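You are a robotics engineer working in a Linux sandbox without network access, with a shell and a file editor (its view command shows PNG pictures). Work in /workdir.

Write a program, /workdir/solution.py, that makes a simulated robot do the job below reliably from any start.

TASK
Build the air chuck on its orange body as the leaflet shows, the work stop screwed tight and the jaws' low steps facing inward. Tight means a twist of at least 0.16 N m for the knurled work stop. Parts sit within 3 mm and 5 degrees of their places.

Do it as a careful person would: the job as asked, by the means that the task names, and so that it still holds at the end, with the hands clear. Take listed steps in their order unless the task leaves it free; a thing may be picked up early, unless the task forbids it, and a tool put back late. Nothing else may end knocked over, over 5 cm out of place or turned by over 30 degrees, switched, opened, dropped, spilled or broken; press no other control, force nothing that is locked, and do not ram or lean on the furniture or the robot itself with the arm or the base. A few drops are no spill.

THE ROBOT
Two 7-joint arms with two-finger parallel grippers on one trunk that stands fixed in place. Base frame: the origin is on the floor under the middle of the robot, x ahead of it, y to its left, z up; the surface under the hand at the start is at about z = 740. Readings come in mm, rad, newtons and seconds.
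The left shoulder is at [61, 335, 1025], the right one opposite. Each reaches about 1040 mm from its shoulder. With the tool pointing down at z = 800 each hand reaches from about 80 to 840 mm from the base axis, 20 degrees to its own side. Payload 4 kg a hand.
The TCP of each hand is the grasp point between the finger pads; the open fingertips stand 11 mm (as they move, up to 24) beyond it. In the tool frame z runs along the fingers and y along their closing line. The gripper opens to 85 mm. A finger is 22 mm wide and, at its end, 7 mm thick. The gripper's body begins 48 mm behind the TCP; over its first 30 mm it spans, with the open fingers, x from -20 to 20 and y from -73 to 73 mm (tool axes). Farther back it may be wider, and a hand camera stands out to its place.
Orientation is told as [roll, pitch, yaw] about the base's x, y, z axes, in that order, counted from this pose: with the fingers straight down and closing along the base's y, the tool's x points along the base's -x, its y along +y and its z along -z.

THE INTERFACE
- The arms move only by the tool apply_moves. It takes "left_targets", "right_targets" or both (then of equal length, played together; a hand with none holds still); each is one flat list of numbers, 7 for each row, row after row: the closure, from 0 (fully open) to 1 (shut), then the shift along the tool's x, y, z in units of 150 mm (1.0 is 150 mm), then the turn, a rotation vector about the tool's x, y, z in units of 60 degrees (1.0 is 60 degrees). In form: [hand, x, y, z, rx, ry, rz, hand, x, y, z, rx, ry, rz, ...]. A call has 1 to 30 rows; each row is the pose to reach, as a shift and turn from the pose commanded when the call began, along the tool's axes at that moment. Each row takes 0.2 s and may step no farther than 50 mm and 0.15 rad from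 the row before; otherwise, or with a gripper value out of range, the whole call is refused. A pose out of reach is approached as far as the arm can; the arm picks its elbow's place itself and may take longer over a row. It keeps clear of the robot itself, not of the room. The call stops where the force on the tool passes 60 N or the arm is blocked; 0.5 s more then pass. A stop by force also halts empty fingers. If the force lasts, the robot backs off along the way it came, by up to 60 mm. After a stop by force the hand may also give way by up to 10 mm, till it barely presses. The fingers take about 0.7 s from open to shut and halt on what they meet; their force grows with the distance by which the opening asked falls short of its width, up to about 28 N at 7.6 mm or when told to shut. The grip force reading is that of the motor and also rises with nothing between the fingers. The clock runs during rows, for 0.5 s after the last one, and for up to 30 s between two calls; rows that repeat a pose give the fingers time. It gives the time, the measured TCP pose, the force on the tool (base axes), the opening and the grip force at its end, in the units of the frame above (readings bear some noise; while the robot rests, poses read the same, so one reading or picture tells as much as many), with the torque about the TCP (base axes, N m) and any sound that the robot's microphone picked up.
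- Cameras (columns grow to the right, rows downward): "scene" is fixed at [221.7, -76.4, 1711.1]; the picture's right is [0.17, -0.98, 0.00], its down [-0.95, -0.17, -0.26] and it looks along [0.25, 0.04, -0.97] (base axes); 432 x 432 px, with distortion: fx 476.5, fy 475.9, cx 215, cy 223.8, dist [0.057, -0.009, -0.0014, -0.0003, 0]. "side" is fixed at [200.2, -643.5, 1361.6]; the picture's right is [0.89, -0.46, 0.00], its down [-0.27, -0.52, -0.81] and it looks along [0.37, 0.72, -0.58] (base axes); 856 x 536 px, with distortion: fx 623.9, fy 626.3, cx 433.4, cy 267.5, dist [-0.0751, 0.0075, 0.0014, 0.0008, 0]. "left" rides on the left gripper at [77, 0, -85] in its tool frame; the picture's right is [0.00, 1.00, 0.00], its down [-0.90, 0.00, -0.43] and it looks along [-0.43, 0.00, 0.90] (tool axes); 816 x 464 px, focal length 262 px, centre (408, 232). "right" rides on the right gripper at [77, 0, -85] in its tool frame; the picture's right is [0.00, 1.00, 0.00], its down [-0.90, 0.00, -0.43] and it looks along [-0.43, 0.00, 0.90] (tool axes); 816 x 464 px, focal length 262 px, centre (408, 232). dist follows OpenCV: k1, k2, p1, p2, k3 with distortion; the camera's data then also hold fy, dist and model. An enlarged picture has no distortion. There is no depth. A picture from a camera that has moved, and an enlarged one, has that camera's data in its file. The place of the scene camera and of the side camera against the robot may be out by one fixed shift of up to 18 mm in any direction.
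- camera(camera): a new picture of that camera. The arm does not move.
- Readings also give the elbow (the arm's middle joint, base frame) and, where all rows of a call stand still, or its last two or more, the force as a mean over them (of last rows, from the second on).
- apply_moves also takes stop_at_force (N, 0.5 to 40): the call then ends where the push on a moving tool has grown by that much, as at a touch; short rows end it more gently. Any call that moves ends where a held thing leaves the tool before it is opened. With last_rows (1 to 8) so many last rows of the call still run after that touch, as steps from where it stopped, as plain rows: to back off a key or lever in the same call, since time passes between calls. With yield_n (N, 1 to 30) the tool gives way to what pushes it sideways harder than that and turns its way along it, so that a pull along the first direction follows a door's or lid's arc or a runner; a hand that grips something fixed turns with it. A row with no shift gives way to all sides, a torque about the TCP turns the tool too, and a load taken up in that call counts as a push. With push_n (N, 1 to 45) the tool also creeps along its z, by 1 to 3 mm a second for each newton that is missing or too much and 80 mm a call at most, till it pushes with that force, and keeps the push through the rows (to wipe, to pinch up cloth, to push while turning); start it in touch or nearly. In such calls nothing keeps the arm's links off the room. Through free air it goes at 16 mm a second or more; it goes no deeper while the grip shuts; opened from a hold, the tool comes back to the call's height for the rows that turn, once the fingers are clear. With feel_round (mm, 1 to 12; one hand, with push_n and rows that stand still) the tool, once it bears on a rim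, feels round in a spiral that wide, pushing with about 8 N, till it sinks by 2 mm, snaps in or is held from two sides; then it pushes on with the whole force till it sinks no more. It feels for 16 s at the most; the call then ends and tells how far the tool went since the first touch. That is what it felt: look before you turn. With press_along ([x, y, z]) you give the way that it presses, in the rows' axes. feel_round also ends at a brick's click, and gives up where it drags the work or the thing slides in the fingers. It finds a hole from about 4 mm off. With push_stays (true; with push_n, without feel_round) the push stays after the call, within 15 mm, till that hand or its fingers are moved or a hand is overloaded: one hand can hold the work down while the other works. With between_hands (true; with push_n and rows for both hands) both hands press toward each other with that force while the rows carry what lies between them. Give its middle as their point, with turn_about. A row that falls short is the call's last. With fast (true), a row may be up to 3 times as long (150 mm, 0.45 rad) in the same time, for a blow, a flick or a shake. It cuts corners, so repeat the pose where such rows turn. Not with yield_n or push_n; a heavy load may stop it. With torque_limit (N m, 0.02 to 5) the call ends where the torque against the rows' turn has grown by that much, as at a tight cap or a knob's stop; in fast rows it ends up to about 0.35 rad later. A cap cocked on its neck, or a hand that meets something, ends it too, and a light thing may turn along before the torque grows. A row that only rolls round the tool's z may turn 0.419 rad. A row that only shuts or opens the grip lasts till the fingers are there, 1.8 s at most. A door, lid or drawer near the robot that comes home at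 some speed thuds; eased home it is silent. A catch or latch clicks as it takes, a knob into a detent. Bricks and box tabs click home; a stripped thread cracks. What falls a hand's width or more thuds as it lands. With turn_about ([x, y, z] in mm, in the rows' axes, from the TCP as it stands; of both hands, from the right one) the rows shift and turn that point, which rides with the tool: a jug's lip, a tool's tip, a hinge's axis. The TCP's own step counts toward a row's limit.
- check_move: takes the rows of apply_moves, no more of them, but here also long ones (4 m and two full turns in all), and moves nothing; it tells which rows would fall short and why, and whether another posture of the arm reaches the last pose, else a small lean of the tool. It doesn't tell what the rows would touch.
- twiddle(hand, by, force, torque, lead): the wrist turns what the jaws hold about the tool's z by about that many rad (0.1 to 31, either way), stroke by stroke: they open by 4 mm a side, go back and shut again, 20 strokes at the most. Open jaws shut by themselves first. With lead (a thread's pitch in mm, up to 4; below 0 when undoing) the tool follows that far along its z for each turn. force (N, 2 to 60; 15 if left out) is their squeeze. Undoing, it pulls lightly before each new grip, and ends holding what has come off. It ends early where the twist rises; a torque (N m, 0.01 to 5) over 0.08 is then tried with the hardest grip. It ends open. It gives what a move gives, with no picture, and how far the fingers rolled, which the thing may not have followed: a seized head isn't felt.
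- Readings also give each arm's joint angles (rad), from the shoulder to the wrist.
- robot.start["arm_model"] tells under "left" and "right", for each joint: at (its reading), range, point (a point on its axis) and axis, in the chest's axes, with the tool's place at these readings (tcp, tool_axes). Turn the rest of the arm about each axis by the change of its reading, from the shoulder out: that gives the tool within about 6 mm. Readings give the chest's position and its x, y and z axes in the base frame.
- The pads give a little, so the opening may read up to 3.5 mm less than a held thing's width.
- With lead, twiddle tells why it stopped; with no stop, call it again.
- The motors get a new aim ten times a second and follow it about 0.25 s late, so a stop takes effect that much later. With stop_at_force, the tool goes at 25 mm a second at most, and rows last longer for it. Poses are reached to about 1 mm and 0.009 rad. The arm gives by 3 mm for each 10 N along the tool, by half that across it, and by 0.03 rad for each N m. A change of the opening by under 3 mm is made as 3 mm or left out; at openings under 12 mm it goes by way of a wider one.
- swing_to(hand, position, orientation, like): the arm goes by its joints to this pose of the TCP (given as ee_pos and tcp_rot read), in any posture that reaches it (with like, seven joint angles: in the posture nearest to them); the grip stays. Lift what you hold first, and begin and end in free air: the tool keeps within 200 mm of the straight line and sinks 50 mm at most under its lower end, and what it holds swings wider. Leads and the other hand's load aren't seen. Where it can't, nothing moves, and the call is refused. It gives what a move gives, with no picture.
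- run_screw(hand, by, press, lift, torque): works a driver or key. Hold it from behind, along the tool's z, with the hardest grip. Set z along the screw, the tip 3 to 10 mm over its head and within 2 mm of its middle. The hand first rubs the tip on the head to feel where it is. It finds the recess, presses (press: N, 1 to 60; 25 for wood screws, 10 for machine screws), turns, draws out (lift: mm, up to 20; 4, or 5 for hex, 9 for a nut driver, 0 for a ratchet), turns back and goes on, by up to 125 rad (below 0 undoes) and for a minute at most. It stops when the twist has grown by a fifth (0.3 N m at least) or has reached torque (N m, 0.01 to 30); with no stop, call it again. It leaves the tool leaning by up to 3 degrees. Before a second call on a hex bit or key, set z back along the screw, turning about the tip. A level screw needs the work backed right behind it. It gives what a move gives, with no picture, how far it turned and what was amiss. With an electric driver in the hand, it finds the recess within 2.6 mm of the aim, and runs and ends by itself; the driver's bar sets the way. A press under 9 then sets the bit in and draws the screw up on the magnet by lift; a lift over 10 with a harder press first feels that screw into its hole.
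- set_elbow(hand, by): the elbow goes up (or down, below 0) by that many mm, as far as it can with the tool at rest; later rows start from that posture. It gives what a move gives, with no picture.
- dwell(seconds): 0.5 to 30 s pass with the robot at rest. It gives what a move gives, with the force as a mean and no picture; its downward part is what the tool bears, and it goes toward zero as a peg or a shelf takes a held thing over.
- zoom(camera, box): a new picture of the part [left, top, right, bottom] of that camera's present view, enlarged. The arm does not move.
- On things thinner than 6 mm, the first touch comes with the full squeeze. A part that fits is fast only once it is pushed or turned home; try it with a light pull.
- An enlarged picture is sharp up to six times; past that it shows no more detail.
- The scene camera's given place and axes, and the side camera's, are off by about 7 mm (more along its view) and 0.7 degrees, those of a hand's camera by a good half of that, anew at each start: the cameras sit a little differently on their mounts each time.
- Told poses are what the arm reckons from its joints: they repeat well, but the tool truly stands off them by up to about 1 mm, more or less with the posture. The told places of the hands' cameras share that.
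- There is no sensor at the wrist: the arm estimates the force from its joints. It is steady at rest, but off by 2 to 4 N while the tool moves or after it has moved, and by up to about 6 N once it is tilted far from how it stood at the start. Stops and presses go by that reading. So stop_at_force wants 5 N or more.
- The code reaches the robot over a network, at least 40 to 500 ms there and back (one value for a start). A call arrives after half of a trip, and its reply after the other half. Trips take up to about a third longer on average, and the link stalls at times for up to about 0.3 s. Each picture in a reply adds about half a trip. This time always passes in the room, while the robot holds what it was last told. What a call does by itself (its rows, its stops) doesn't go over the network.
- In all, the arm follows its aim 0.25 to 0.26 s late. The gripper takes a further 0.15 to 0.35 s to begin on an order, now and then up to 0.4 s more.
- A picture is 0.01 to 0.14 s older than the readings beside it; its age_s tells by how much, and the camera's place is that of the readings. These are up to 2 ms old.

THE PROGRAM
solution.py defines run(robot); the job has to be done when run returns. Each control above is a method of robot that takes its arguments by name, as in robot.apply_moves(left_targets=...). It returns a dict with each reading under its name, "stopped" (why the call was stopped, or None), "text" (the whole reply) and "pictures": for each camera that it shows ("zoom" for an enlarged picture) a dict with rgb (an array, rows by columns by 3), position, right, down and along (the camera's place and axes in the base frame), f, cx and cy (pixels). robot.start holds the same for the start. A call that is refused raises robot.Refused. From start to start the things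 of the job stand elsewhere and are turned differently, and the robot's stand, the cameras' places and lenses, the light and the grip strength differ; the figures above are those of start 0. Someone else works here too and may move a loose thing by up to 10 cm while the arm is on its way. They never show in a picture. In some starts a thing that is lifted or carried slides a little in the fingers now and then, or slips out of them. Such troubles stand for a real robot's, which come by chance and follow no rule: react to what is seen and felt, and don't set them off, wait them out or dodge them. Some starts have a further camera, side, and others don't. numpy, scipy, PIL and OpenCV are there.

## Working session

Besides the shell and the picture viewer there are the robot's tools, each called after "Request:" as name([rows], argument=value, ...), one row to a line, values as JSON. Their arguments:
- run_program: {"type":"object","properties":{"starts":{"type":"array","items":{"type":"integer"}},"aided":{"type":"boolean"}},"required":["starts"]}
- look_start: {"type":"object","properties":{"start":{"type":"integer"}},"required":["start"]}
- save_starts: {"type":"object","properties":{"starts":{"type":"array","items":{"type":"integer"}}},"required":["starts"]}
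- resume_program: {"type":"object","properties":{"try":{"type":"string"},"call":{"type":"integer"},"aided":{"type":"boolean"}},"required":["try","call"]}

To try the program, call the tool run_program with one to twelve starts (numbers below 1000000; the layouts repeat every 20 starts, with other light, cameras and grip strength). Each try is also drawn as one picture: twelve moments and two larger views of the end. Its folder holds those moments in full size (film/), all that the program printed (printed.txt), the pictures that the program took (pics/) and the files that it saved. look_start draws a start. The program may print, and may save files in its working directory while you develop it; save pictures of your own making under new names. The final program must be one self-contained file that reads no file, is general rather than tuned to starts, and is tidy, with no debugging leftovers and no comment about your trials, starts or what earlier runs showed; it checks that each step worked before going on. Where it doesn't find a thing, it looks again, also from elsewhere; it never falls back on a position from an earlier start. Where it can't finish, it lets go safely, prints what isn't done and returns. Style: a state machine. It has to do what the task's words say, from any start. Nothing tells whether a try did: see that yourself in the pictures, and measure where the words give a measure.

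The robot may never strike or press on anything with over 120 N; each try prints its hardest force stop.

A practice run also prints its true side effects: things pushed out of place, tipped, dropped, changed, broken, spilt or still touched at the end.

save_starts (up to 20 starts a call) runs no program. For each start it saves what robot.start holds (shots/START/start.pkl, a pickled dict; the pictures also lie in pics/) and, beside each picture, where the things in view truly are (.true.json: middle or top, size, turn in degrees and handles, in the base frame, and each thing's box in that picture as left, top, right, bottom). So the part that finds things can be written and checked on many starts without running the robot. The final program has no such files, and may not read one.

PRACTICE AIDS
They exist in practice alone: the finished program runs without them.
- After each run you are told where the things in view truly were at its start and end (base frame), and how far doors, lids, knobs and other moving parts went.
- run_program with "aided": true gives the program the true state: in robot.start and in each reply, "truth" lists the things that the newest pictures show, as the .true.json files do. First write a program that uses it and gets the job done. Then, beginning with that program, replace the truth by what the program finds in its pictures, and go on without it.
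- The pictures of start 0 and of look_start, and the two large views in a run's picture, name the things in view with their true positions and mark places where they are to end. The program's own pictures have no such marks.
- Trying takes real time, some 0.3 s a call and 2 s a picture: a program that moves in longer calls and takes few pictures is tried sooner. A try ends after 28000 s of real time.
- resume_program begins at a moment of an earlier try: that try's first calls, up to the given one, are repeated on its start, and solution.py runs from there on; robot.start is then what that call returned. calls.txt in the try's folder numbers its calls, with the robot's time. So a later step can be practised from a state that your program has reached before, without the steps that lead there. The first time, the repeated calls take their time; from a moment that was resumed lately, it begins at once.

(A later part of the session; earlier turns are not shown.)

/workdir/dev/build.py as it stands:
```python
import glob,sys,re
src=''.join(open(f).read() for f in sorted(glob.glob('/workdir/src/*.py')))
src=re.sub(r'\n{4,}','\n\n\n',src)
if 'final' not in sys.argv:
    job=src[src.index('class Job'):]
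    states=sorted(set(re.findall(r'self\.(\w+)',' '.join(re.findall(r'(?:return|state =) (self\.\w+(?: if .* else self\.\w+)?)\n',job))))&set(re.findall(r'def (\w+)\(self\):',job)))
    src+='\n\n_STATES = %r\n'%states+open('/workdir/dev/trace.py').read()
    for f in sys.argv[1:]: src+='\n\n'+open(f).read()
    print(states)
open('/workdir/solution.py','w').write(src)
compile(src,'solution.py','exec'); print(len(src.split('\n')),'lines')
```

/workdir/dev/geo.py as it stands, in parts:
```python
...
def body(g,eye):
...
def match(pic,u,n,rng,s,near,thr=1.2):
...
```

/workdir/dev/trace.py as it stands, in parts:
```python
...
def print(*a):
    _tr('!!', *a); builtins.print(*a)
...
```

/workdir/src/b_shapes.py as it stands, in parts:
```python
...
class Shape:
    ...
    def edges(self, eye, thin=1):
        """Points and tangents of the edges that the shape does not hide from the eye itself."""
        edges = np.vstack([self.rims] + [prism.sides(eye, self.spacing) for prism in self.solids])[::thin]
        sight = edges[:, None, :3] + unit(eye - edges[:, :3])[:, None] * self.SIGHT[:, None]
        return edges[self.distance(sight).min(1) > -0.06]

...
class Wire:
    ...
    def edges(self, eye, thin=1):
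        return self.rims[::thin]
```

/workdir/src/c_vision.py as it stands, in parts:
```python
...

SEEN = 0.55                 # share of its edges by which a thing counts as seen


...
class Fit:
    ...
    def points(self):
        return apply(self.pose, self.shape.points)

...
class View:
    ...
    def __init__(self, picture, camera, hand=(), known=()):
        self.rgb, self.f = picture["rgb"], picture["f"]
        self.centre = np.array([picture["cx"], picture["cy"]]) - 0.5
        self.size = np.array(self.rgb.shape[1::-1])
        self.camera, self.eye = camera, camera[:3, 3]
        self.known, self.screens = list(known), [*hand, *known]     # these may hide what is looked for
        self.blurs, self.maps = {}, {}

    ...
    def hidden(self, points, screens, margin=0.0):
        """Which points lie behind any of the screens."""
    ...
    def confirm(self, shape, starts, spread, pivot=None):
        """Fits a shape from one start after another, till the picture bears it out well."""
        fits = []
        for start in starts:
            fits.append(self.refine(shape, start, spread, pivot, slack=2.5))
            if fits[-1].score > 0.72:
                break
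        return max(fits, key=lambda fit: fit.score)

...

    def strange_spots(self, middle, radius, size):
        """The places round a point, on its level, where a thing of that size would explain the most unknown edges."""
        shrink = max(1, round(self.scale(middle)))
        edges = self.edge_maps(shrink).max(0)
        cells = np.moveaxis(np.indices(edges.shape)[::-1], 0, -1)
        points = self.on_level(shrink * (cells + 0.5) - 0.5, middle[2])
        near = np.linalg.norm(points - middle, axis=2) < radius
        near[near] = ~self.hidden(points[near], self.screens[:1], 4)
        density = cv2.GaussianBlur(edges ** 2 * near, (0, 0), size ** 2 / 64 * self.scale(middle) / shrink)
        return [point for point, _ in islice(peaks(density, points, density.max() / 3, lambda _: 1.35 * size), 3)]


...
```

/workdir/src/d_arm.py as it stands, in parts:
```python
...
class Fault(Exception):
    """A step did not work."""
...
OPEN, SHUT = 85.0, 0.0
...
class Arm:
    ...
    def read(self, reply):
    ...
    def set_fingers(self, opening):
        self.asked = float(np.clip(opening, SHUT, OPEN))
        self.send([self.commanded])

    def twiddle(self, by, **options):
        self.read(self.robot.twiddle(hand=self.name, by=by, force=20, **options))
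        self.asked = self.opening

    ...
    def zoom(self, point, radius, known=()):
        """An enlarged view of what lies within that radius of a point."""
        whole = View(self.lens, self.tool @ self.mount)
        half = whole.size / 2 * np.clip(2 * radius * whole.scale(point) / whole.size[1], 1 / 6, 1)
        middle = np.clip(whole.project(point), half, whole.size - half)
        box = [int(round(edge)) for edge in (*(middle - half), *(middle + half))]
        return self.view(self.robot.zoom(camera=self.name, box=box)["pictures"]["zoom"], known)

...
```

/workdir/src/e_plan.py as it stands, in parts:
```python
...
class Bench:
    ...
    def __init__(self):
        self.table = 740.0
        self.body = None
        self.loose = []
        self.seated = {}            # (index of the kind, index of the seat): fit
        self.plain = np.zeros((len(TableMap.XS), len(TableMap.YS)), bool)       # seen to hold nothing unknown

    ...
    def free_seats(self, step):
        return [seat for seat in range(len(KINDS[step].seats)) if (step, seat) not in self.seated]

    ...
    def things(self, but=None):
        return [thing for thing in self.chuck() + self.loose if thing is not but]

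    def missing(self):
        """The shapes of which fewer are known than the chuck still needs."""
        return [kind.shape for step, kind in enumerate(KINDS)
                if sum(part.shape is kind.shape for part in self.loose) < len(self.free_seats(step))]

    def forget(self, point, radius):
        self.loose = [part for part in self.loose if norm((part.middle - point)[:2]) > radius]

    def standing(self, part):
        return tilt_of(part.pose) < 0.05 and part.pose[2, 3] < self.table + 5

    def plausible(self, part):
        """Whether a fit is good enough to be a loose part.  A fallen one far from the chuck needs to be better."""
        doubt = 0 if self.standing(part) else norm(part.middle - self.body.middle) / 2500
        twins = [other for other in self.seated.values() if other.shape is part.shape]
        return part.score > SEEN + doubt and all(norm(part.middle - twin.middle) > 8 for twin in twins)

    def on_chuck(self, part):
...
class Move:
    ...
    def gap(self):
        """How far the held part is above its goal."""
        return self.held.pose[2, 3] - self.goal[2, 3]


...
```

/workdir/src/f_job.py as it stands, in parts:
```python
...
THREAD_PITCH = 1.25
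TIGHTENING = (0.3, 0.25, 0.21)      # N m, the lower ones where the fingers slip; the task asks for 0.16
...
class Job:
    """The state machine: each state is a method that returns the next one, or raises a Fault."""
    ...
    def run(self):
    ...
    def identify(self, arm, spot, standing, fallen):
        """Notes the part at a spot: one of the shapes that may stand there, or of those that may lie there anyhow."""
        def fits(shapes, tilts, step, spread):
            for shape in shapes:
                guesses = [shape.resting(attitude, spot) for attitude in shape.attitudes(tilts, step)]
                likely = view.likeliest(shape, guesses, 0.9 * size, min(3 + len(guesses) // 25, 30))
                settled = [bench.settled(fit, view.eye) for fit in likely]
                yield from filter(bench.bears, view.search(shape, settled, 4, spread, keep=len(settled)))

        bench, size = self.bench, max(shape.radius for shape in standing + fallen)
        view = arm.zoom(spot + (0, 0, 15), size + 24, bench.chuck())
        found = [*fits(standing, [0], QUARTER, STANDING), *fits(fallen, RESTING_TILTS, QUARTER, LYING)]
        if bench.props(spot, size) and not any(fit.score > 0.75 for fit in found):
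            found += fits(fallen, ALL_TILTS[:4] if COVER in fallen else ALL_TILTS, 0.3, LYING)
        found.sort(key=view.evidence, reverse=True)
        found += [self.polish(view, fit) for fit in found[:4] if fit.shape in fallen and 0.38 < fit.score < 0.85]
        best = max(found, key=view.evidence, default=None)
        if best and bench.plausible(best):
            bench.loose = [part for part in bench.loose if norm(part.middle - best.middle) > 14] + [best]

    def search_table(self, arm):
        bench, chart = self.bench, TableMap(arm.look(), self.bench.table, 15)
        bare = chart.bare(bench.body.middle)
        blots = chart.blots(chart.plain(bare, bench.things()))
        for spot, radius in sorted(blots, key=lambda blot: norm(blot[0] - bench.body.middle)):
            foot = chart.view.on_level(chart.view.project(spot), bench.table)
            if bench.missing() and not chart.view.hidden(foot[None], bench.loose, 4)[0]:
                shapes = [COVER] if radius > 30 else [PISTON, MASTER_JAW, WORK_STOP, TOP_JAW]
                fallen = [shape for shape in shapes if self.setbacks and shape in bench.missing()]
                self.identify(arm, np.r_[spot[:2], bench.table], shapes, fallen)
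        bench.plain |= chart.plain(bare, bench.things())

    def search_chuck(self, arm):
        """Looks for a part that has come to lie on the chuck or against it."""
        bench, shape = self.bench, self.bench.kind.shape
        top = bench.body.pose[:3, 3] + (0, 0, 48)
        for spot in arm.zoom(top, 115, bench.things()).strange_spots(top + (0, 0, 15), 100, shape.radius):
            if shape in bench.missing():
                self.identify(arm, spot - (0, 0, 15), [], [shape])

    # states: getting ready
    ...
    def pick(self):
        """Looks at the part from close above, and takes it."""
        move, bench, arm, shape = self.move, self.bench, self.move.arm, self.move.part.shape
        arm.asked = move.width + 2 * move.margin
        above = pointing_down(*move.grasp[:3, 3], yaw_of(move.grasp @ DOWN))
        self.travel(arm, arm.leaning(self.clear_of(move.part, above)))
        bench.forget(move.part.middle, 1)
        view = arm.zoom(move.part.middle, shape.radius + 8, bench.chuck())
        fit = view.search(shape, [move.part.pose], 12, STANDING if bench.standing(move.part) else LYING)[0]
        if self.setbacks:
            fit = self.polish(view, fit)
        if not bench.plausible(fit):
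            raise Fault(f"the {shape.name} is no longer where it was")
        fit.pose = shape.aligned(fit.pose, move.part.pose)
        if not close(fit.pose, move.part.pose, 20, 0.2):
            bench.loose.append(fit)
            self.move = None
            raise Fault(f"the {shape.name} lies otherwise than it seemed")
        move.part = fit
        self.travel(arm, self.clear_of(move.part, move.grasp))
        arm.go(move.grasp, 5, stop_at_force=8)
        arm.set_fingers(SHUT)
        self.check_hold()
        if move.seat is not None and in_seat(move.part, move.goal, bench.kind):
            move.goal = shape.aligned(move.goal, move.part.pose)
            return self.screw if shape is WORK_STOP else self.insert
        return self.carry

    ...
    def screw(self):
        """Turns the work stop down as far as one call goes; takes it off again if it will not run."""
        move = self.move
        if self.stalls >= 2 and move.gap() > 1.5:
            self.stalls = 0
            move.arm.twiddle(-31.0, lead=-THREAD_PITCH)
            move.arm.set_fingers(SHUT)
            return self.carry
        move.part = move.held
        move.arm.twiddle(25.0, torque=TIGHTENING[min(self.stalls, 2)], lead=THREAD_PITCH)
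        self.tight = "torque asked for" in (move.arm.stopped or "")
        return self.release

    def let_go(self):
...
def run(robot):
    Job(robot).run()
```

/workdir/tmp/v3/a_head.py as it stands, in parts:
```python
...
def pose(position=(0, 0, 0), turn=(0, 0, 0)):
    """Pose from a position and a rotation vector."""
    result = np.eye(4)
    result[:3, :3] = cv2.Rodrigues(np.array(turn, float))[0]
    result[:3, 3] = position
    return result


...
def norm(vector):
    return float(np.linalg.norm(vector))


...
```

```bash
cd /workdir && python3 - <<'E'
def sub(f,a,b):
    s=open(f).read(); assert s.count(a)==1,(f,a,s.count(a)); open(f,'w').write(s.replace(a,b))
B,C,D,E,F=('src/'+n+'.py' for n in ('b_shapes','c_vision','d_arm','e_plan','f_job'))
sub(C,'''SEEN = 0.55                 # share of its edges by which a thing counts as seen
''','''SEEN, SURE = 0.55, 0.73     # shares of its edges by which a thing counts as seen, and as seen beyond doubt
''')
sub(C,'''            if fits[-1].score > 0.72:''','''            if fits[-1].score > SURE:''')
sub(C,'''    def strange_spots(self, middle, radius, size):
        """The places round a point, on its level, where a thing of that size would explain the most unknown edges."""''',
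'''    def strange_spots(self, middle, radius, size, others):
        """The places round a point, on its level, where a thing of that size would explain the most unknown edges."""''')
sub(C,'''~self.hidden(points[near], self.screens[:1], 4)''','''~self.hidden(points[near], self.hand + others, 4)''')
sub(C,'''        self.known, self.screens = list(known), [*hand, *known]     # these may hide what is looked for
''','''        self.hand, self.known = list(hand), list(known)
        self.screens = self.hand + self.known           # these may hide what is looked for
''')
sub(E,'''        self.loose = []
''','''        self.loose = []
        self.refuted = []           # fits that a closer look did not bear out
''')
sub(E,'''    def forget(self, point, radius):''','''    def note(self, part):
        self.loose = [other for other in self.loose if norm(other.middle - part.middle) > 14] + [part]

    def forget(self, point, radius):''')
sub(E,'''        """Whether a fit is good enough to be a loose part.  A fallen one far from the chuck needs to be better."""
        doubt = 0 if self.standing(part) else norm(part.middle - self.body.middle) / 2500
        twins = [other for other in self.seated.values() if other.shape is part.shape]
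        return part.score > SEEN + doubt and all(norm(part.middle - twin.middle) > 8 for twin in twins)
''','''        """Whether a fit is good enough to be a loose part.  It needs to be better for a fallen part
        far from the chuck, and where one like it has been refuted."""
        def like(others, distance):
            return any(other.shape is part.shape and norm(other.middle - part.middle) < distance for other in others)

        doubt = 0 if self.standing(part) else norm(part.middle - self.body.middle) / 2500
        least = max(SEEN + doubt, SURE * like(self.refuted, 25))
        return part.score > least and not like(self.seated.values(), 8)
''')
sub(F,'''        """Notes the part at a spot: one of the shapes that may stand there, or of those that may lie there anyhow."""''',
'''        """The part at a spot, if any: of the shapes that may stand there, or of those that may lie there anyhow."""''')
sub(F,'''not any(fit.score > 0.75 for fit in found):''','''not any(fit.score > SURE for fit in found):''')
sub(F,'''        if best and bench.plausible(best):
            bench.loose = [part for part in bench.loose if norm(part.middle - best.middle) > 14] + [best]
''','''        return best if best and bench.plausible(best) else None
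''')
sub(F,'''                self.identify(arm, np.r_[spot[:2], bench.table], shapes, fallen)
''','''                if part := self.identify(arm, np.r_[spot[:2], bench.table], shapes, fallen):
                    bench.note(part)
''')
sub(F,'''        """Looks for a part that has come to lie on the chuck or against it."""
        bench, shape = self.bench, self.bench.kind.shape
        top = bench.body.pose[:3, 3] + (0, 0, 48)
        for spot in arm.zoom(top, 115, bench.things()).strange_spots(top + (0, 0, 15), 100, shape.radius):
            if shape in bench.missing():
                self.identify(arm, spot - (0, 0, 15), [], [shape])
''','''        """Looks for a part that has come to lie on the chuck, against it or in a free seat."""
        bench, kind, found = self.bench, self.bench.kind, []
        top, rise = bench.body.pose[:3, 3] + (0, 0, 48), np.array([0, 0, 15])
        strange = arm.zoom(top, 115, bench.things()).strange_spots(top + rise, 100, kind.shape.radius, bench.loose)
        seats = [(bench.body.pose @ kind.seats[seat])[:3, 3] for seat in bench.free_seats(bench.step)]
        for spot in [spot - rise for spot in strange] + seats:
            part = self.identify(arm, spot, [], [kind.shape])
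            if part and all(norm(part.middle - other.middle) > 14 for other in bench.loose):
                found.append(part)
                if part.score > SURE:
                    break
        if found:
            bench.note(max(found, key=lambda part: part.score))
''')
sub(F,'''        if not bench.plausible(fit):
''','''        if not bench.plausible(fit):
            bench.refuted.append(move.part)
''')
sub(F,'''        """Turns the work stop down as far as one call goes; takes it off again if it will not run."""
        move = self.move
        if self.stalls >= 2 and move.gap() > 1.5:
            self.stalls = 0
            move.arm.twiddle(-31.0, lead=-THREAD_PITCH)
            move.arm.set_fingers(SHUT)
            return self.carry
        move.part = move.held
        move.arm.twiddle(25.0, torque=TIGHTENING[min(self.stalls, 2)], lead=THREAD_PITCH)
        self.tight = "torque asked for" in (move.arm.stopped or "")
        return self.release
''','''        """Turns the work stop down as far as one call goes."""
        move, arm = self.move, self.move.arm
        move.part, self.tight = move.held, False
        if self.stalls >= 2 and move.gap() > 1.5:
            return self.unscrew
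        arm.twiddle(25.0, torque=TIGHTENING[min(self.stalls, 2)], lead=THREAD_PITCH)
        self.tight = "torque asked for" in (arm.stopped or "")
        return self.release

    def unscrew(self):
        """Turns back a work stop that will not run, to start it afresh once it has come off."""
        move, arm = self.move, self.move.arm
        arm.twiddle(-25.0, lead=-THREAD_PITCH)
        if arm.opening > move.width + 2.5:          # the fingers end open while it is on its thread
            return self.release
        self.stalls = 0
        arm.set_fingers(SHUT)
        return self.carry
''')
E
cat > dev/seats.py <<'E'
# ---- development hook: a stalled work stop; each kind is once lost in its seat
_screw = Job.screw
_N = []
def screw(self):
    _N.append(1)
    if len(_N) == 2: self.stalls = 2
    return _screw(self)
Job.screw = screw
_check = Job.check
_LOST = set()
def check(self):
    if self.move.part.shape not in _LOST:
        _LOST.add(self.move.part.shape)
        raise Fault('lost on purpose')
    return _check(self)
Job.check = check
E
python3 dev/build.py dev/seats.py; awk 'length>120{print FILENAME":"FNR": "length": "$0}' src/*.py
```

```text
['aim', 'calibrate', 'carry', 'check', 'choose', 'find_body', 'finish', 'give_up', 'insert', 'inspect', 'level', 'pick', 'recover', 'release', 'screw', 'set_down', 'survey', 'unscrew']
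1674 lines
```

Request:
run_program(starts=[18,19,7], aided=true)

```text
start 18: the program ran to its end; ended at 3056 s after 730 calls; force stops 0; side effects: none; picture: runs/018_start18/film.png
truly, at the start (base frame, mm): chuck piston middle [329.0, 30.0, 759.0], turned -105.0 degrees; chuck cover middle [581.0, 115.0, 752.0], turned 114.0 degrees; master jaw middle [657.0, -146.0, 759.0], turned 166.0 degrees; stepped top jaw middle [435.0, -182.0, 760.0], turned 174.0 degrees; master jaw middle [359.0, -33.0, 759.0], turned 164.0 degrees; stepped top jaw middle [491.0, -337.0, 760.0], turned -115.0 degrees; master jaw middle [516.0, -235.0, 759.0], turned 116.0 degrees; stepped top jaw middle [581.0, -354.0, 760.0], turned -103.0 degrees; knurled work stop middle [365.0, 170.0, 747.0], turned -27.0 degrees; soft jaw pack middle [415.0, 372.0, 750.0], turned -4.0 degrees
truly, at the end (base frame, mm): chuck piston middle [535.0, -70.0, 788.0], turned -134.0 degrees; chuck cover middle [535.0, -70.0, 798.0], turned 150.0 degrees; master jaw middle [573.0, -70.0, 789.0], turned -180.0 degrees; stepped top jaw middle [435.0, -182.0, 760.0], turned 174.0 degrees; master jaw middle [516.0, -37.0, 789.0], turned 120.0 degrees; stepped top jaw middle [491.0, -337.0, 760.0], turned -115.0 degrees; master jaw middle [516.0, -103.0, 789.0], turned 60.0 degrees; stepped top jaw middle [581.0, -354.0, 760.0], turned -103.0 degrees; knurled work stop middle [365.0, 170.0, 747.0], turned -27.0 degrees; orange plug middle [395.0, -607.0, 748.0], turned 0.0 degrees; green plug middle [443.0, -607.0, 748.0], turned 0.0 degrees; blue plug middle [491.0, -607.0, 748.0], turned 0.0 degrees; soft jaw pack middle [415.0, 372.0, 750.0], turned -4.0 degrees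; air chuck leaflet middle [817.0, -69.0, 873.0], turned -88.0 degrees; brown sample mailer right inner wall middle [400.0, 471.0, 741.0], turned to 0.0 degrees (shut 90.0, open 0.0)
truly, parts that move: brown sample mailer right inner wall turns from 90 (shut) to 0 (open) degrees: 0 at the start, 0 to 0 on the way, 0 at the end; brown sample mailer right wall top turns from 90 (shut) to 0 (open) degrees: 0 at the start, 0 to 0 on the way, 0 at the end; brown sample mailer right outer wall turns from 90 (shut) to 0 (open) degrees: -0 at the start, -0 to -0 on the way, -0 at the end; brown sample mailer right front ear turns from 90 (shut) to 0 (open) degrees: -0 at the start, -0 to -0 on the way, -0 at the end; brown sample mailer right back ear turns from 90 (shut) to 0 (open) degrees: 0 at the start, 0 to 0 on the way, 0 at the end; brown sample mailer right lid wing turns from 90 (shut) to 0 (open) degrees: 0 at the start, 0 to 0 on the way, 0 at the end
Setback in check: lost on purpose
Setback in check: lost on purpose
Setback in check: lost on purpose
Setback in survey: no cover is to be seen
Setback in pick: the cover is no longer where it was
Setback in survey: no cover is to be seen
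Setback in pick: the cover is no longer where it was
Setback in survey: no cover is to be seen
Not done. Still to be put in or made fast: 1 x cover, 1 x work stop, 3 x top jaw

start 19: the program ran to its end; ended at 4207 s after 908 calls; force stops 0; side effects: none; picture: runs/018_start19/film.png
truly, at the start (base frame, mm): chuck piston middle [505.0, 11.0, 759.0], turned 18.0 degrees; chuck cover middle [657.0, 246.0, 752.0], turned -34.0 degrees; master jaw middle [651.0, -283.0, 759.0], turned 84.0 degrees; stepped top jaw middle [451.0, -133.0, 760.0], turned 104.0 degrees; master jaw middle [507.0, -182.0, 759.0], turned 101.0 degrees; stepped top jaw middle [730.0, -64.0, 760.0], turned -110.0 degrees; master jaw middle [765.0, -140.0, 759.0], turned -121.0 degrees; stepped top jaw middle [602.0, -80.0, 760.0], turned 40.0 degrees; knurled work stop middle [497.0, 246.0, 747.0], turned -91.0 degrees; orange plug middle [495.0, -508.0, 748.0], turned 0.0 degrees; green plug middle [543.0, -508.0, 748.0], turned 0.0 degrees; blue plug middle [591.0, -508.0, 748.0], turned 0.0 degrees
truly, at the end (base frame, mm): chuck piston middle [635.0, 30.0, 788.0], turned 18.0 degrees; chuck cover middle [635.0, 30.0, 798.0], turned -90.0 degrees; master jaw middle [616.0, 63.0, 789.0], turned 120.0 degrees; stepped top jaw middle [451.0, -133.0, 760.0], turned 104.0 degrees; master jaw middle [616.0, -3.0, 789.0], turned 60.0 degrees; stepped top jaw middle [730.0, -64.0, 760.0], turned -110.0 degrees; master jaw middle [673.0, 30.0, 789.0], turned 0.0 degrees; stepped top jaw middle [602.0, -80.0, 760.0], turned 40.0 degrees; knurled work stop middle [497.0, 246.0, 747.0], turned -91.0 degrees; soft jaw pack middle [515.0, 472.0, 750.0], turned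 -4.0 degrees; orange plug middle [495.0, -508.0, 748.0], turned 0.0 degrees; green plug middle [543.0, -508.0, 748.0], turned 0.0 degrees; brown sample mailer right inner wall middle [500.0, 571.0, 741.0], turned to 0.0 degrees (shut 90.0, open 0.0); blue plug middle [591.0, -508.0, 748.0], turned 0.0 degrees; brown sample mailer right wall top middle [500.0, 604.0, 741.0], turned to 0.0 degrees (shut 90.0, open 0.0); brown sample mailer right front ear middle [414.0, 647.0, 741.0], turned to -0.0 degrees (shut 90.0, open 0.0)
truly, parts that move: brown sample mailer right inner wall turns from 90 (shut) to 0 (open) degrees: 0 at the start, 0 to 0 on the way, 0 at the end; brown sample mailer right wall top turns from 90 (shut) to 0 (open) degrees: 0 at the start, 0 to 0 on the way, 0 at the end; brown sample mailer right front ear turns from 90 (shut) to 0 (open) degrees: -0 at the start, -0 to -0 on the way, -0 at the end; brown sample mailer right outer wall turns from 90 (shut) to 0 (open) degrees: -0 at the start, -0 to -0 on the way, -0 at the end; brown sample mailer right back ear turns from 90 (shut) to 0 (open) degrees: 0 at the start, 0 to 0 on the way, 0 at the end; brown sample mailer right lid wing turns from 90 (shut) to 0 (open) degrees: 0 at the start, 0 to 0 on the way, 0 at the end
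Setback in check: lost on purpose
Setback in pick: the piston is no longer where it was
Setback in pick: the piston is no longer where it was
Setback in pick: the piston is no longer where it was
Setback in pick: the piston is no longer where it was
Setback in pick: the piston is no longer where it was
Setback in check: lost on purpose
Setback in pick: the master jaw is no longer where it was
Setback in pick: the master jaw is no longer where it was
Setback in pick: the master jaw is no longer where it was
Setback in pick: the master jaw is no longer where it was
Setback in pick: the master jaw is no longer where it was
Setback in pick: the master jaw is no longer where it was
Setback in check: lost on purpose
Setback in pick: the cover is no longer where it was
Setback in pick: the cover is no longer where it was
Setback in pick: the cover is no longer where it was
Setback in recover: row 6 steps farther than a row can; nothing moved
Setback in pick: the cover is no longer where it was
Setback in recover: row 6 steps farther than a row can; nothing moved
Setback in pick: the cover is no longer where it was
Setback in recover: row 7 steps farther than a row can; nothing moved
Setback in pick: the cover is no longer where it was
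Not done. Still to be put in or made fast: 1 x cover, 1 x work stop, 3 x top jaw

start 7: the program ran to its end; ended at 3182 s after 584 calls; force stops 0; side effects: none; picture: runs/018_start7/film.png
truly, at the start (base frame, mm): chuck piston middle [470.0, 311.0, 759.0], turned -66.0 degrees; chuck cover middle [502.0, 187.0, 752.0], turned 107.0 degrees; master jaw middle [450.0, -282.0, 759.0], turned 155.0 degrees; stepped top jaw middle [548.0, -94.0, 760.0], turned 117.0 degrees; master jaw middle [474.0, -113.0, 759.0], turned 174.0 degrees; stepped top jaw middle [537.0, -269.0, 760.0], turned 62.0 degrees; master jaw middle [391.0, -148.0, 759.0], turned -48.0 degrees; stepped top jaw middle [389.0, 99.0, 760.0], turned 168.0 degrees; knurled work stop middle [375.0, 313.0, 747.0], turned -37.0 degrees; soft jaw pack middle [415.0, 472.0, 750.0], turned -4.0 degrees; air chuck leaflet middle [788.0, -57.0, 873.0], turned -88.0 degrees; brown sample mailer right inner wall middle [400.0, 571.0, 741.0], turned to 0.0 degrees (shut 90.0, open 0.0)
truly, at the end (base frame, mm): chuck piston middle [535.0, 30.0, 788.0], turned -96.0 degrees; chuck cover middle [535.0, 30.0, 798.0], turned 150.0 degrees; master jaw middle [516.0, -3.0, 789.0], turned -120.0 degrees; stepped top jaw middle [548.0, -94.0, 760.0], turned 117.0 degrees; master jaw middle [573.0, 30.0, 789.0], turned -180.0 degrees; stepped top jaw middle [537.0, -269.0, 760.0], turned 62.0 degrees; master jaw middle [516.0, 63.0, 789.0], turned -60.0 degrees; stepped top jaw middle [389.0, 99.0, 760.0], turned 168.0 degrees; knurled work stop middle [375.0, 313.0, 747.0], turned -37.0 degrees; orange plug middle [395.0, -507.0, 748.0], turned 0.0 degrees; green plug middle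 [443.0, -507.0, 748.0], turned 0.0 degrees; blue plug middle [491.0, -507.0, 748.0], turned 0.0 degrees; air chuck leaflet middle [788.0, -57.0, 873.0], turned -88.0 degrees; soft jaw pack middle [415.0, 472.0, 750.0], turned -4.0 degrees
truly, parts that move: brown sample mailer right inner wall turns from 90 (shut) to 0 (open) degrees: 0 at the start, 0 to 0 on the way, 0 at the end; brown sample mailer right wall top turns from 90 (shut) to 0 (open) degrees: 0 at the start, 0 to 0 on the way, 0 at the end; brown sample mailer right outer wall turns from 90 (shut) to 0 (open) degrees: -0 at the start, -0 to -0 on the way, -0 at the end; brown sample mailer right front ear turns from 90 (shut) to 0 (open) degrees: -0 at the start, -0 to -0 on the way, -0 at the end; brown sample mailer right back ear turns from 90 (shut) to 0 (open) degrees: 0 at the start, 0 to 0 on the way, 0 at the end; brown sample mailer right lid wing turns from 90 (shut) to 0 (open) degrees: 0 at the start, 0 to 0 on the way, 0 at the end
Setback in check: lost on purpose
Setback in pick: the piston is no longer where it was
Setback in pick: the piston is no longer where it was
Setback in check: lost on purpose
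Setback in pick: the master jaw is no longer where it was
Setback in pick: the master jaw is no longer where it was
Setback in check: lost on purpose
Setback in survey: no cover is to be seen
Setback in survey: no cover is to be seen
Setback in survey: no cover is to be seen
Not done. Still to be put in or made fast: 1 x cover, 1 x work stop, 3 x top jaw
```

```bash
cd /workdir; cat > dev/best.py <<'E'
"""best fit per view: best.py RUN first last"""
import sys,re,glob
L=open(glob.glob(f'/workdir/runs/{sys.argv[1]}*/trace.txt')[0]).read().split('\n')
a,b=int(sys.argv[2]),int(sys.argv[3]); cur=None; best=None; idx=0
def flush():
    global best
    if best and a<=idx<=b and (len(sys.argv)<5 or best[2]>=float(sys.argv[4])): print(best[1][4:130])
    best=None
for l in L:
    m=re.match(r'\s+#(\d+) (.*?) (\d\.\d\d) ev(-?\d+)',l)
    if m:
        if int(m[1])!=idx: flush(); idx=int(m[1])
        if not best or int(m[4])>best[0]: best=(int(m[4]),l,float(m[3]))
    elif l.startswith(('==','!!')):
        flush()
        if a<=idx<=b and not l.startswith(('== choose','== recover')): print(l[:130])
E
python3 dev/best.py 018_start19 8 200 0.45 | head -120
```

```text
  #8 master jaw 0.84 ev392 [ 504.79 -183.57  758.4 ] yaw 100.7 tilt 0.3
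  #9 top jaw 0.86 ev417 [ 448.52 -133.14  760.68] yaw 104.6 tilt 0.2
  #10 work stop 0.68 ev173 [494.86 244.47 747.4 ] yaw 0.0 tilt 0.1
  #11 master jaw 0.95 ev450 [ 648.48 -284.85  757.9 ] yaw 83.7 tilt 0.2
  #13 master jaw 0.97 ev457 [ 766.76 -138.47  760.57] yaw 59.1 tilt 0.2
  #19 top jaw 0.91 ev479 [731.91 -62.82 761.16] yaw -110.0 tilt 0.4
== level  cpu 19
  #20 orange body 0.93 ev1733 [634.01  29.9  778.73] yaw 119.9 tilt 0.5
  #21 orange body 0.90 ev1596 [635.74  30.37 778.42] yaw 120.0 tilt 0.6
== level  cpu 20
  #22 orange body 0.96 ev1786 [635.07  31.14 779.15] yaw 119.9 tilt 0.4
  #23 orange body 0.93 ev1724 [634.33  30.18 779.16] yaw 119.9 tilt 0.3
== pick ('left', 'piston', 0, 'cost 4.8 margin 6.0 w 20 slants 0 0') cpu 21
  #24 piston 0.89 ev433 [505.09  10.86 758.38] yaw 5.5 tilt 0.3
== carry  cpu 22
== aim  cpu 22
  #25 piston 0.88 ev348 [634.26  31.12 850.05] yaw 0.1 tilt 0.8
  #26 orange body 0.94 ev1251 [635.34  30.31 778.44] yaw 119.9 tilt 0.1 d [0.46 0.17 0.01] [-0.    0.01 -0.04]
== insert  cpu 22
== release  cpu 22
!! Setback in check: lost on purpose
== survey  cpu 22
  #32 piston 0.78 ev246 [636.01  30.02 788.8 ] yaw 0.0 tilt 0.3
== pick ('left', 'piston', 0, 'cost 8.7 margin 2.0 w 20 slants 0 0') cpu 49
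!! Setback in pick: the piston is no longer where it was
== survey  cpu 50
  #39 piston 0.76 ev235 [636.04  30.16 789.13] yaw -180.0 tilt 0.4
== pick ('left', 'piston', 0, 'cost 8.5 margin 2.0 w 20 slants 0 0') cpu 67
!! Setback in pick: the piston is no longer where it was
== survey  cpu 69
  #47 piston 0.72 ev219 [636.11  30.07 789.2 ] yaw 40.1 tilt 0.4
  #49 piston 0.53 ev131 [ 503.98 -506.87  758.51] yaw -0.1 tilt 86.3
  #51 piston 0.47 ev86 [ 835.26 -178.51  752.55] yaw -93.5 tilt 91.9
  #53 piston 0.46 ev84 [ 759.49 -452.17  756.02] yaw 35.6 tilt 90.0
  #55 piston 0.50 ev116 [ 552.43 -495.06  757.22] yaw -40.1 tilt 87.7
  #58 piston 0.51 ev121 [ 552.26 -493.58  758.95] yaw -39.9 tilt 88.0
  #61 piston 0.50 ev123 [605.34 -21.06 787.86] yaw 61.8 tilt 54.6
  #64 piston 0.91 ev148 [635.94  31.21 787.55] yaw -0.0 tilt 0.9
== pick ('left', 'piston', 0, 'cost 9.4 margin 2.0 w 20 slants 1 0') cpu 175
  #65 piston 0.73 ev184 [634.77  29.52 788.89] yaw 0.1 tilt 1.2
!! Setback in pick: the piston is no longer where it was
== survey  cpu 179
  #71 piston 0.75 ev230 [636.19  30.27 789.03] yaw -180.0 tilt 0.4
== pick ('left', 'piston', 0, 'cost 8.6 margin 2.0 w 20 slants 0 0') cpu 196
!! Setback in pick: the piston is no longer where it was
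== survey  cpu 200
  #79 piston 0.75 ev233 [636.2   30.22 788.78] yaw 20.1 tilt 0.3
== pick ('left', 'piston', 0, 'cost 8.7 margin 2.0 w 20 slants 0 0') cpu 235
!! Setback in pick: the piston is no longer where it was
== survey  cpu 237
  #86 piston 0.56 ev174 [633.71  29.65 801.14] yaw -0.2 tilt 1.8
  #89 piston 0.53 ev140 [ 564.61 -500.    763.55] yaw 176.2 tilt 115.4
  #91 piston 0.51 ev116 [ 569.05 -502.98  759.09] yaw 161.1 tilt 128.7
  #93 piston 0.55 ev141 [ 497.98 -503.37  767.52] yaw -179.6 tilt 68.2
  #95 piston 0.49 ev94 [ 836.26 -178.3   758.25] yaw -93.6 tilt 91.9
  #99 piston 0.49 ev105 [ 552.58 -492.69  759.72] yaw -1.0 tilt 86.6
  #101 piston 0.45 ev78 [ 578.65 -493.98  755.86] yaw -159.4 tilt 102.1
  #102 piston 0.50 ev114 [ 552.37 -492.49  758.25] yaw 0.1 tilt 87.7
  #108 piston 0.49 ev104 [599.22 -29.8  811.  ] yaw 61.5 tilt 59.2
  #109 piston 0.93 ev153 [635.99  31.3  787.75] yaw -0.0 tilt 0.5
== pick ('left', 'piston', 0, 'cost 9.3 margin 2.0 w 20 slants 1 0') cpu 367
  #110 piston 0.91 ev153 [635.24  30.8  787.61] yaw 0.0 tilt 1.6
== insert  cpu 369
== release  cpu 369
== check  cpu 369
  #111 piston 0.77 ev163 [635.01  30.   788.51] yaw 0.0 tilt 0.6
== pick ('right', 'master jaw', 1, 'cost 5.7 margin 6.0 w 14 slants 0 0') cpu 369
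  #112 master jaw 0.98 ev460 [ 506.59 -181.62  759.11] yaw 100.8 tilt 0.1
== carry  cpu 371
== aim  cpu 371
  #113 master jaw 0.84 ev288 [616.04  -2.11 820.91] yaw 60.1 tilt 0.2
  #114 orange body 0.88 ev815 [634.71  30.34 778.9 ] yaw 119.9 tilt 0.1 d [ 0.03 -0.3  -0.33] [ 0.04 -0.03  0.01]
== insert  cpu 372
== release  cpu 372
!! Setback in check: lost on purpose
== survey  cpu 372
  #116 top jaw 0.82 ev364 [601.16 -79.37 761.11] yaw 39.7 tilt 0.1
  #119 master jaw 0.46 ev69 [ 590.45 -494.08  754.75] yaw 72.6 tilt 72.5
  #122 master jaw 0.50 ev82 [667.82  25.68 796.64] yaw 156.6 tilt 138.6
  #125 master jaw 0.67 ev226 [617.55   1.44 793.22] yaw -117.5 tilt 14.6
  #131 master jaw 0.45 ev63 [ 773.03 -453.98  756.54] yaw -48.6 tilt 86.1
  #138 master jaw 0.49 ev89 [ 493.38 -486.88  752.96] yaw 98.1 tilt 155.9
  #144 master jaw 0.88 ev363 [616.13  -2.52 790.04] yaw 59.9 tilt 0.1
== pick ('left', 'master jaw', 1, 'cost 9.3 margin 2.0 w 14 slants 0 0') cpu 762
  #145 master jaw 0.49 ev88 [621.38   6.37 789.26] yaw 59.8 tilt 1.9
!! Setback in pick: the master jaw is no longer where it was
== survey  cpu 764
  #147 top jaw 0.73 ev298 [602.49 -80.05 760.07] yaw 39.6 tilt 0.3
  #152 master jaw 0.48 ev97 [ 494.96 -496.22  750.58] yaw 91.2 tilt 90.9
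  #154 master jaw 0.48 ev66 [666.2   24.65 803.37] yaw 154.1 tilt 141.7
  #155 master jaw 0.47 ev51 [604.65  58.4  805.23] yaw -168.0 tilt 160.0
  #156 master jaw 0.82 ev333 [616.59  -3.27 791.56] yaw -120.1 tilt 0.7
== pick ('right', 'master jaw', 1, 'cost 8.7 margin 2.1 w 14 slants 1 0') cpu 896
!! Setback in pick: the master jaw is no longer where it was
== survey  cpu 900
  #159 top jaw 0.82 ev363 [601.17 -79.21 761.27] yaw 39.7 tilt 0.1
  #163 master jaw 0.51 ev101 [ 589.53 -494.16  750.75] yaw 93.1 tilt 126.5
  #166 master jaw 0.47 ev62 [664.56  24.74 803.99] yaw 161.4 tilt 141.1
  #167 master jaw 0.94 ev411 [615.87  -2.3  790.41] yaw -120.0 tilt 0.1
== pick ('right', 'master jaw', 1, 'cost 9.0 margin 2.0 w 14 slants 0 0') cpu 1005
  #168 master jaw 0.58 ev141 [620.92   6.52 789.22] yaw 59.9 tilt 0.6
!! Setback in pick: the master jaw is no longer where it was
== survey  cpu 1006
  #170 top jaw 0.82 ev361 [601.24 -79.38 761.01] yaw 39.7 tilt 0.1
  #172 master jaw 0.59 ev78 [ 586.77 -483.07  758.42] yaw 62.5 tilt 155.4
  #178 master jaw 0.95 ev420 [615.92  -2.46 790.39] yaw 60.0 tilt 0.2
== pick ('left', 'master jaw', 1, 'cost 9.2 margin 2.0 w 14 slants 0 0') cpu 1116
!! Setback in pick: the master jaw is no longer where it was
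== survey  cpu 1117
  #181 top jaw 0.72 ev287 [602.31 -79.85 760.  ] yaw 39.7 tilt 0.4
  #185 master jaw 0.45 ev53 [ 747.44 -404.68  764.63] yaw -178.1 tilt 132.9
  #188 master jaw 0.55 ev142 [ 497.62 -493.84  752.63] yaw 95.9 tilt 133.3
  #191 master jaw 0.46 ev47 [664.56  20.88 804.83] yaw 111.7 tilt 148.3
  #192 master jaw 0.84 ev327 [616.65  -3.02 790.35] yaw 59.8 tilt 0.5
== pick ('right', 'master jaw', 1, 'cost 9.2 margin 2.0 w 14 slants 0 0') cpu 1227
  #193 master jaw 0.54 ev81 [622.15   7.74 782.1 ] yaw 60.0 tilt 5.0
!! Setback in pick: the master jaw is no longer where it was
== survey  cpu 1229
  #195 top jaw 0.81 ev358 [601.08 -79.59 761.06] yaw 39.7 tilt 0.1
  #197 master jaw 0.54 ev66 [ 587.82 -473.1   766.74] yaw 80.2 tilt 155.8
```

```bash
cd /workdir && grep -n -B12 "steps farther" runs/018_start19/trace.txt | cut -c1-200 | head -40; n=$(grep -n "lost on purpose" runs/018_start7/trace.txt | tail -1 | cut -d: -f1); sed -n "$((n)),$((n+40))p" runs/018_start7/trace.txt | cut -c1-160
```

```text
1686-   r t2848.8 [783.3  25.4 863.6] yaw-3.150 lean [ 154. -315.] w 46.0 0.1 F [0.4, -1.2, -1.4] q567 [-0.13  1.11 -0.42] 
1687-      #345 cover 0.13 ev-475 [795.55  14.12 792.82] yaw 68.5 tilt 44.9
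1688-      #345 cover 0.21 ev-257 [796.1   12.25 795.21] yaw 107.4 tilt 133.5
1689-      #345 cover 0.15 ev-284 [796.9   -3.64 795.29] yaw 23.4 tilt 77.5
1690-      #345 cover 0.19 ev-146 [795.93  15.15 802.  ] yaw 35.9 tilt 100.9
1691-      #345 cover 0.23 ev-166 [802.66  17.47 802.48] yaw -68.6 tilt 87.0
1692-!! Setback in pick: the cover is no longer where it was
1693-== recover  cpu 2299
1694-   r t2863.0 [783.4  25.4 863.7] yaw-3.150 lean [ 154. -315.] w 52.1 0.0 F [0.5, -1.2, -1.4] q567 [-0.13  1.11 -0.42] 
1695-   r t2864.2 [778.5  23.1 877. ] yaw-3.150 lean [ 154. -315.] w 52.1 0.2 F [0.9, -1.7, -1.9] q567 [-0.13  1.11 -0.42] 
1696-   r t2865.4 [778.7  23.6 884.3] yaw-3.150 lean [ 154. -315.] w 52.1 0.0 F [-0.6, -1.0, -2.1] q567 [-0.13  1.13 -0.42] 
1697-   r t2870.4 [ 778.5   23.5 1012.6] yaw-0.847 lean [ 209. -425.] w 52.1 0.1 F [-0.6, -1.0, -1.5] q567 [0.19 1.18 1.78] 
1698:!! Setback in recover: row 6 steps farther than a row can; nothing moved
--
1874-   r t3267.4 [786.2  22.5 860.7] yaw-3.147 lean [ 158. -323.] w 46.0 0.1 F [0.2, -1.3, -1.7] q567 [-0.21  1.09 -0.39] 
1875-      #398 cover 0.15 ev-411 [805.67  11.06 788.48] yaw 85.5 tilt 42.2
1876-      #398 cover 0.19 ev-283 [798.73   7.5  788.49] yaw 95.5 tilt 141.2
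1877-      #398 cover 0.20 ev-293 [799.85  23.46 795.81] yaw 101.8 tilt 44.7
1878-      #398 cover 0.21 ev-261 [798.97  20.47 788.99] yaw 104.7 tilt 44.2
1879-      #398 cover 0.20 ev-293 [798.61  18.39 783.49] yaw 104.0 tilt 44.3
1880-!! Setback in pick: the cover is no longer where it was
1881-== recover  cpu 2669
1882-   r t3282.3 [786.   22.9 860.4] yaw-3.147 lean [ 157. -318.] w 52.1 0.1 F [-0.9, -0.9, -1.4] q567 [-0.21  1.1  -0.39] 
1883-   r t3283.4 [781.2  20.8 875.3] yaw-3.147 lean [ 157. -318.] w 52.1 0.1 F [-0.7, -2.5, -0.6] q567 [-0.21  1.11 -0.39] 
1884-   r t3284.6 [781.2  20.5 880.9] yaw-3.147 lean [ 157. -318.] w 52.1 0.1 F [-0.9, -1.1, -1.9] q567 [-0.21  1.12 -0.39] 
1885-   r t3289.7 [ 781.7   20.8 1010.9] yaw-0.848 lean [ 210. -424.] w 52.1 0.1 F [-1.1, -1.6, -1.2] q567 [0.12 1.18 1.81] 
1886:!! Setback in recover: row 6 steps farther than a row can; nothing moved
--
2062-   r t3682.8 [773.   38.  867.4] yaw-3.145 lean [ 156. -304.] w 46.0 0.0 F [-0.2, -0.7, -1.5] q567 [-0.25  1.13 -0.41] 
2063-      #450 cover 0.12 ev-528 [793.09  27.97 796.62] yaw 46.2 tilt 45.5
2064-      #450 cover 0.21 ev-259 [801.48  25.24 798.23] yaw 134.9 tilt 133.9
2065-      #450 cover 0.09 ev-394 [783.76  24.14 799.91] yaw 69.6 tilt 95.6
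2066-      #450 cover 0.21 ev-191 [793.14  23.52 802.57] yaw 103.8 tilt 76.8
2067-      #450 cover 0.21 ev-166 [795.59  26.77 803.7 ] yaw 113.8 tilt 95.0
2068-!! Setback in pick: the cover is no longer where it was
2069-== recover  cpu 3069
2070-   r t3700.9 [773.   38.  867.1] yaw-3.145 lean [ 156. -304.] w 52.1 0.1 F [-0.9, -1.1, -1.0] q567 [-0.25  1.13 -0.41] 
2071-   r t3702.1 [768.4  36.5 881.2] yaw-3.145 lean [ 156. -305.] w 52.1 0.1 F [0.3, -1.1, -1.1] q567 [-0.25  1.14 -0.41] 
2072-   r t3703.2 [769.   36.  887.4] yaw-3.145 lean [ 156. -305.] w 52.1 0.1 F [0.7, -2.2, -0.9] q567 [-0.25  1.16 -0.41] 
2073-   r t3708.3 [ 768.8   35.9 1013.6] yaw-0.827 lean [ 216. -403.] w 52.1 0.1 F [0.6, -0.7, -1.2] q567 [0.08 1.21 1.82] 
!! Setback in check: lost on purpose
== recover  cpu 656
   l t1002.6 [533.7  29.4 847.8] yaw2.100 lean [4. 3.] w 45.6 0.2 F [1.2, -0.8, -1.0] q567 [0.12 1.02 0.39] 
   l t1004.3 [534.5  28.8 862.8] yaw2.100 lean [5. 1.] w 45.6 0.0 F [0.9, -0.4, -1.5] q567 [0.11 1.06 0.4 ] 
   l t1005.8 [534.5  29.3 872.4] yaw2.100 lean [4. 3.] w 45.6 0.1 F [1.5, 0.0, -0.9] q567 [0.11 1.08 0.4 ] 
   l t1010.9 [ 533.8   28.  1050.4] yaw-0.073 lean [ 2. -4.] w 45.6 0.1 F [1.9, -1.2, 0.3] q567 [0.41 1.6  2.41] 
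== survey  cpu 656
      #94 piston 0.31 ev-20 [ 651.02 -439.2   758.85] yaw 0.0 tilt 0.1
      #94 master jaw 0.32 ev-8 [ 648.18 -425.56  759.5 ] yaw -0.0 tilt 0.0
      #94 work stop 0.29 ev-23 [ 652.62 -443.57  747.31] yaw -0.0 tilt 0.0
      #94 top jaw 0.40 ev47 [ 618.57 -406.35  760.35] yaw 91.3 tilt 0.1
      #96 cover 0.28 ev-91 [508.9  -25.7  836.32] yaw 116.5 tilt 88.9
      #96 cover 0.25 ev-213 [517.64  32.73 832.95] yaw 27.5 tilt 25.2
      #97 cover 0.22 ev-207 [511.57 -19.48 846.59] yaw -156.5 tilt 103.8
      #97 cover 0.17 ev-394 [521.96 -44.62 815.37] yaw 173.1 tilt 14.9
      #98 cover 0.14 ev-349 [617.88  64.52 792.98] yaw -110.6 tilt 104.9
      #98 cover 0.25 ev-212 [535.1   66.07 820.21] yaw 171.1 tilt 47.9
      #99 cover 0.26 ev-110 [493.05 -24.86 801.19] yaw 63.2 tilt 89.9
      #99 cover 0.21 ev-293 [550.01 -29.26 830.37] yaw 100.2 tilt 45.6
      #101 piston 0.22 ev-92 [ 486.74 -492.89  758.86] yaw -0.1 tilt 0.1
      #101 master jaw 0.30 ev-24 [ 491.82 -507.49  758.61] yaw 92.1 tilt 0.0
      #101 work stop 0.20 ev-67 [ 483.68 -489.39  747.04] yaw -0.0 tilt 0.0
      #101 top jaw 0.29 ev-34 [ 493.66 -495.94  760.28] yaw -97.2 tilt 0.1
      #102 piston 0.24 ev-76 [ 485.96 -493.08  758.63] yaw -0.0 tilt 0.1
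      #102 master jaw 0.33 ev-6 [ 491.98 -507.44  758.31] yaw 91.3 tilt 0.1
      #102 work stop 0.21 ev-62 [ 483.66 -487.71  747.18] yaw 0.0 tilt 0.0
      #102 top jaw 0.33 ev-0 [ 490.83 -501.99  759.87] yaw 91.4 tilt 0.1
      #103 piston 0.22 ev-94 [ 436.87 -504.84  758.66] yaw 0.0 tilt 0.0
      #103 master jaw 0.35 ev13 [ 443.89 -507.02  758.95] yaw 79.9 tilt 0.0
      #103 work stop 0.22 ev-55 [ 436.71 -506.56  746.55] yaw 0.0 tilt 0.0
      #103 top jaw 0.33 ev-1 [ 440.2  -517.07  759.48] yaw 79.7 tilt 0.1
      #104 piston 0.27 ev-50 [ 391.24 -492.46  759.08] yaw 0.1 tilt 0.0
      #104 master jaw 0.36 ev20 [ 396.72 -507.11  758.78] yaw 80.5 tilt 0.0
      #104 work stop 0.25 ev-41 [ 391.08 -494.57  747.16] yaw 0.0 tilt 0.0
      #104 top jaw 0.37 ev28 [ 398.33 -502.19  759.79] yaw 79.6 tilt 0.1
   l t1114.8 [ 399.4  399.9 1030.3] yaw0.688 lean [ 0. -6.] w 45.6 0.2 F [1.8, 0.5, 0.4] q567 [0.07 1.23 2.59] 
   r t1120.2 [ 558.4 -190.8 1048.4] yaw-0.536 lean [-3. -2.] w 20.4 0.0 F [-1.1, 0.9, -0.9] q567 [0.28 1.49 2.13] 
   r t1122.3 [ 589.7 -149.8 1049.7] yaw-0.065 lean [-0.  0.] w 20.4 0.0 F [-1.7, 1.1, 0.3] q567 [0.38 1.59 2.52] 
      #106 piston 0.26 ev-59 [ 620.76 -430.46  758.82] yaw 0.1 tilt 0.1
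      #106 master jaw 0.28 ev-36 [ 626.56 -420.76  758.21] yaw -0.4 tilt 0.1
      #106 work stop 0.26 ev-38 [ 630.84 -422.57  747.03] yaw -0.0 tilt 0.0
```

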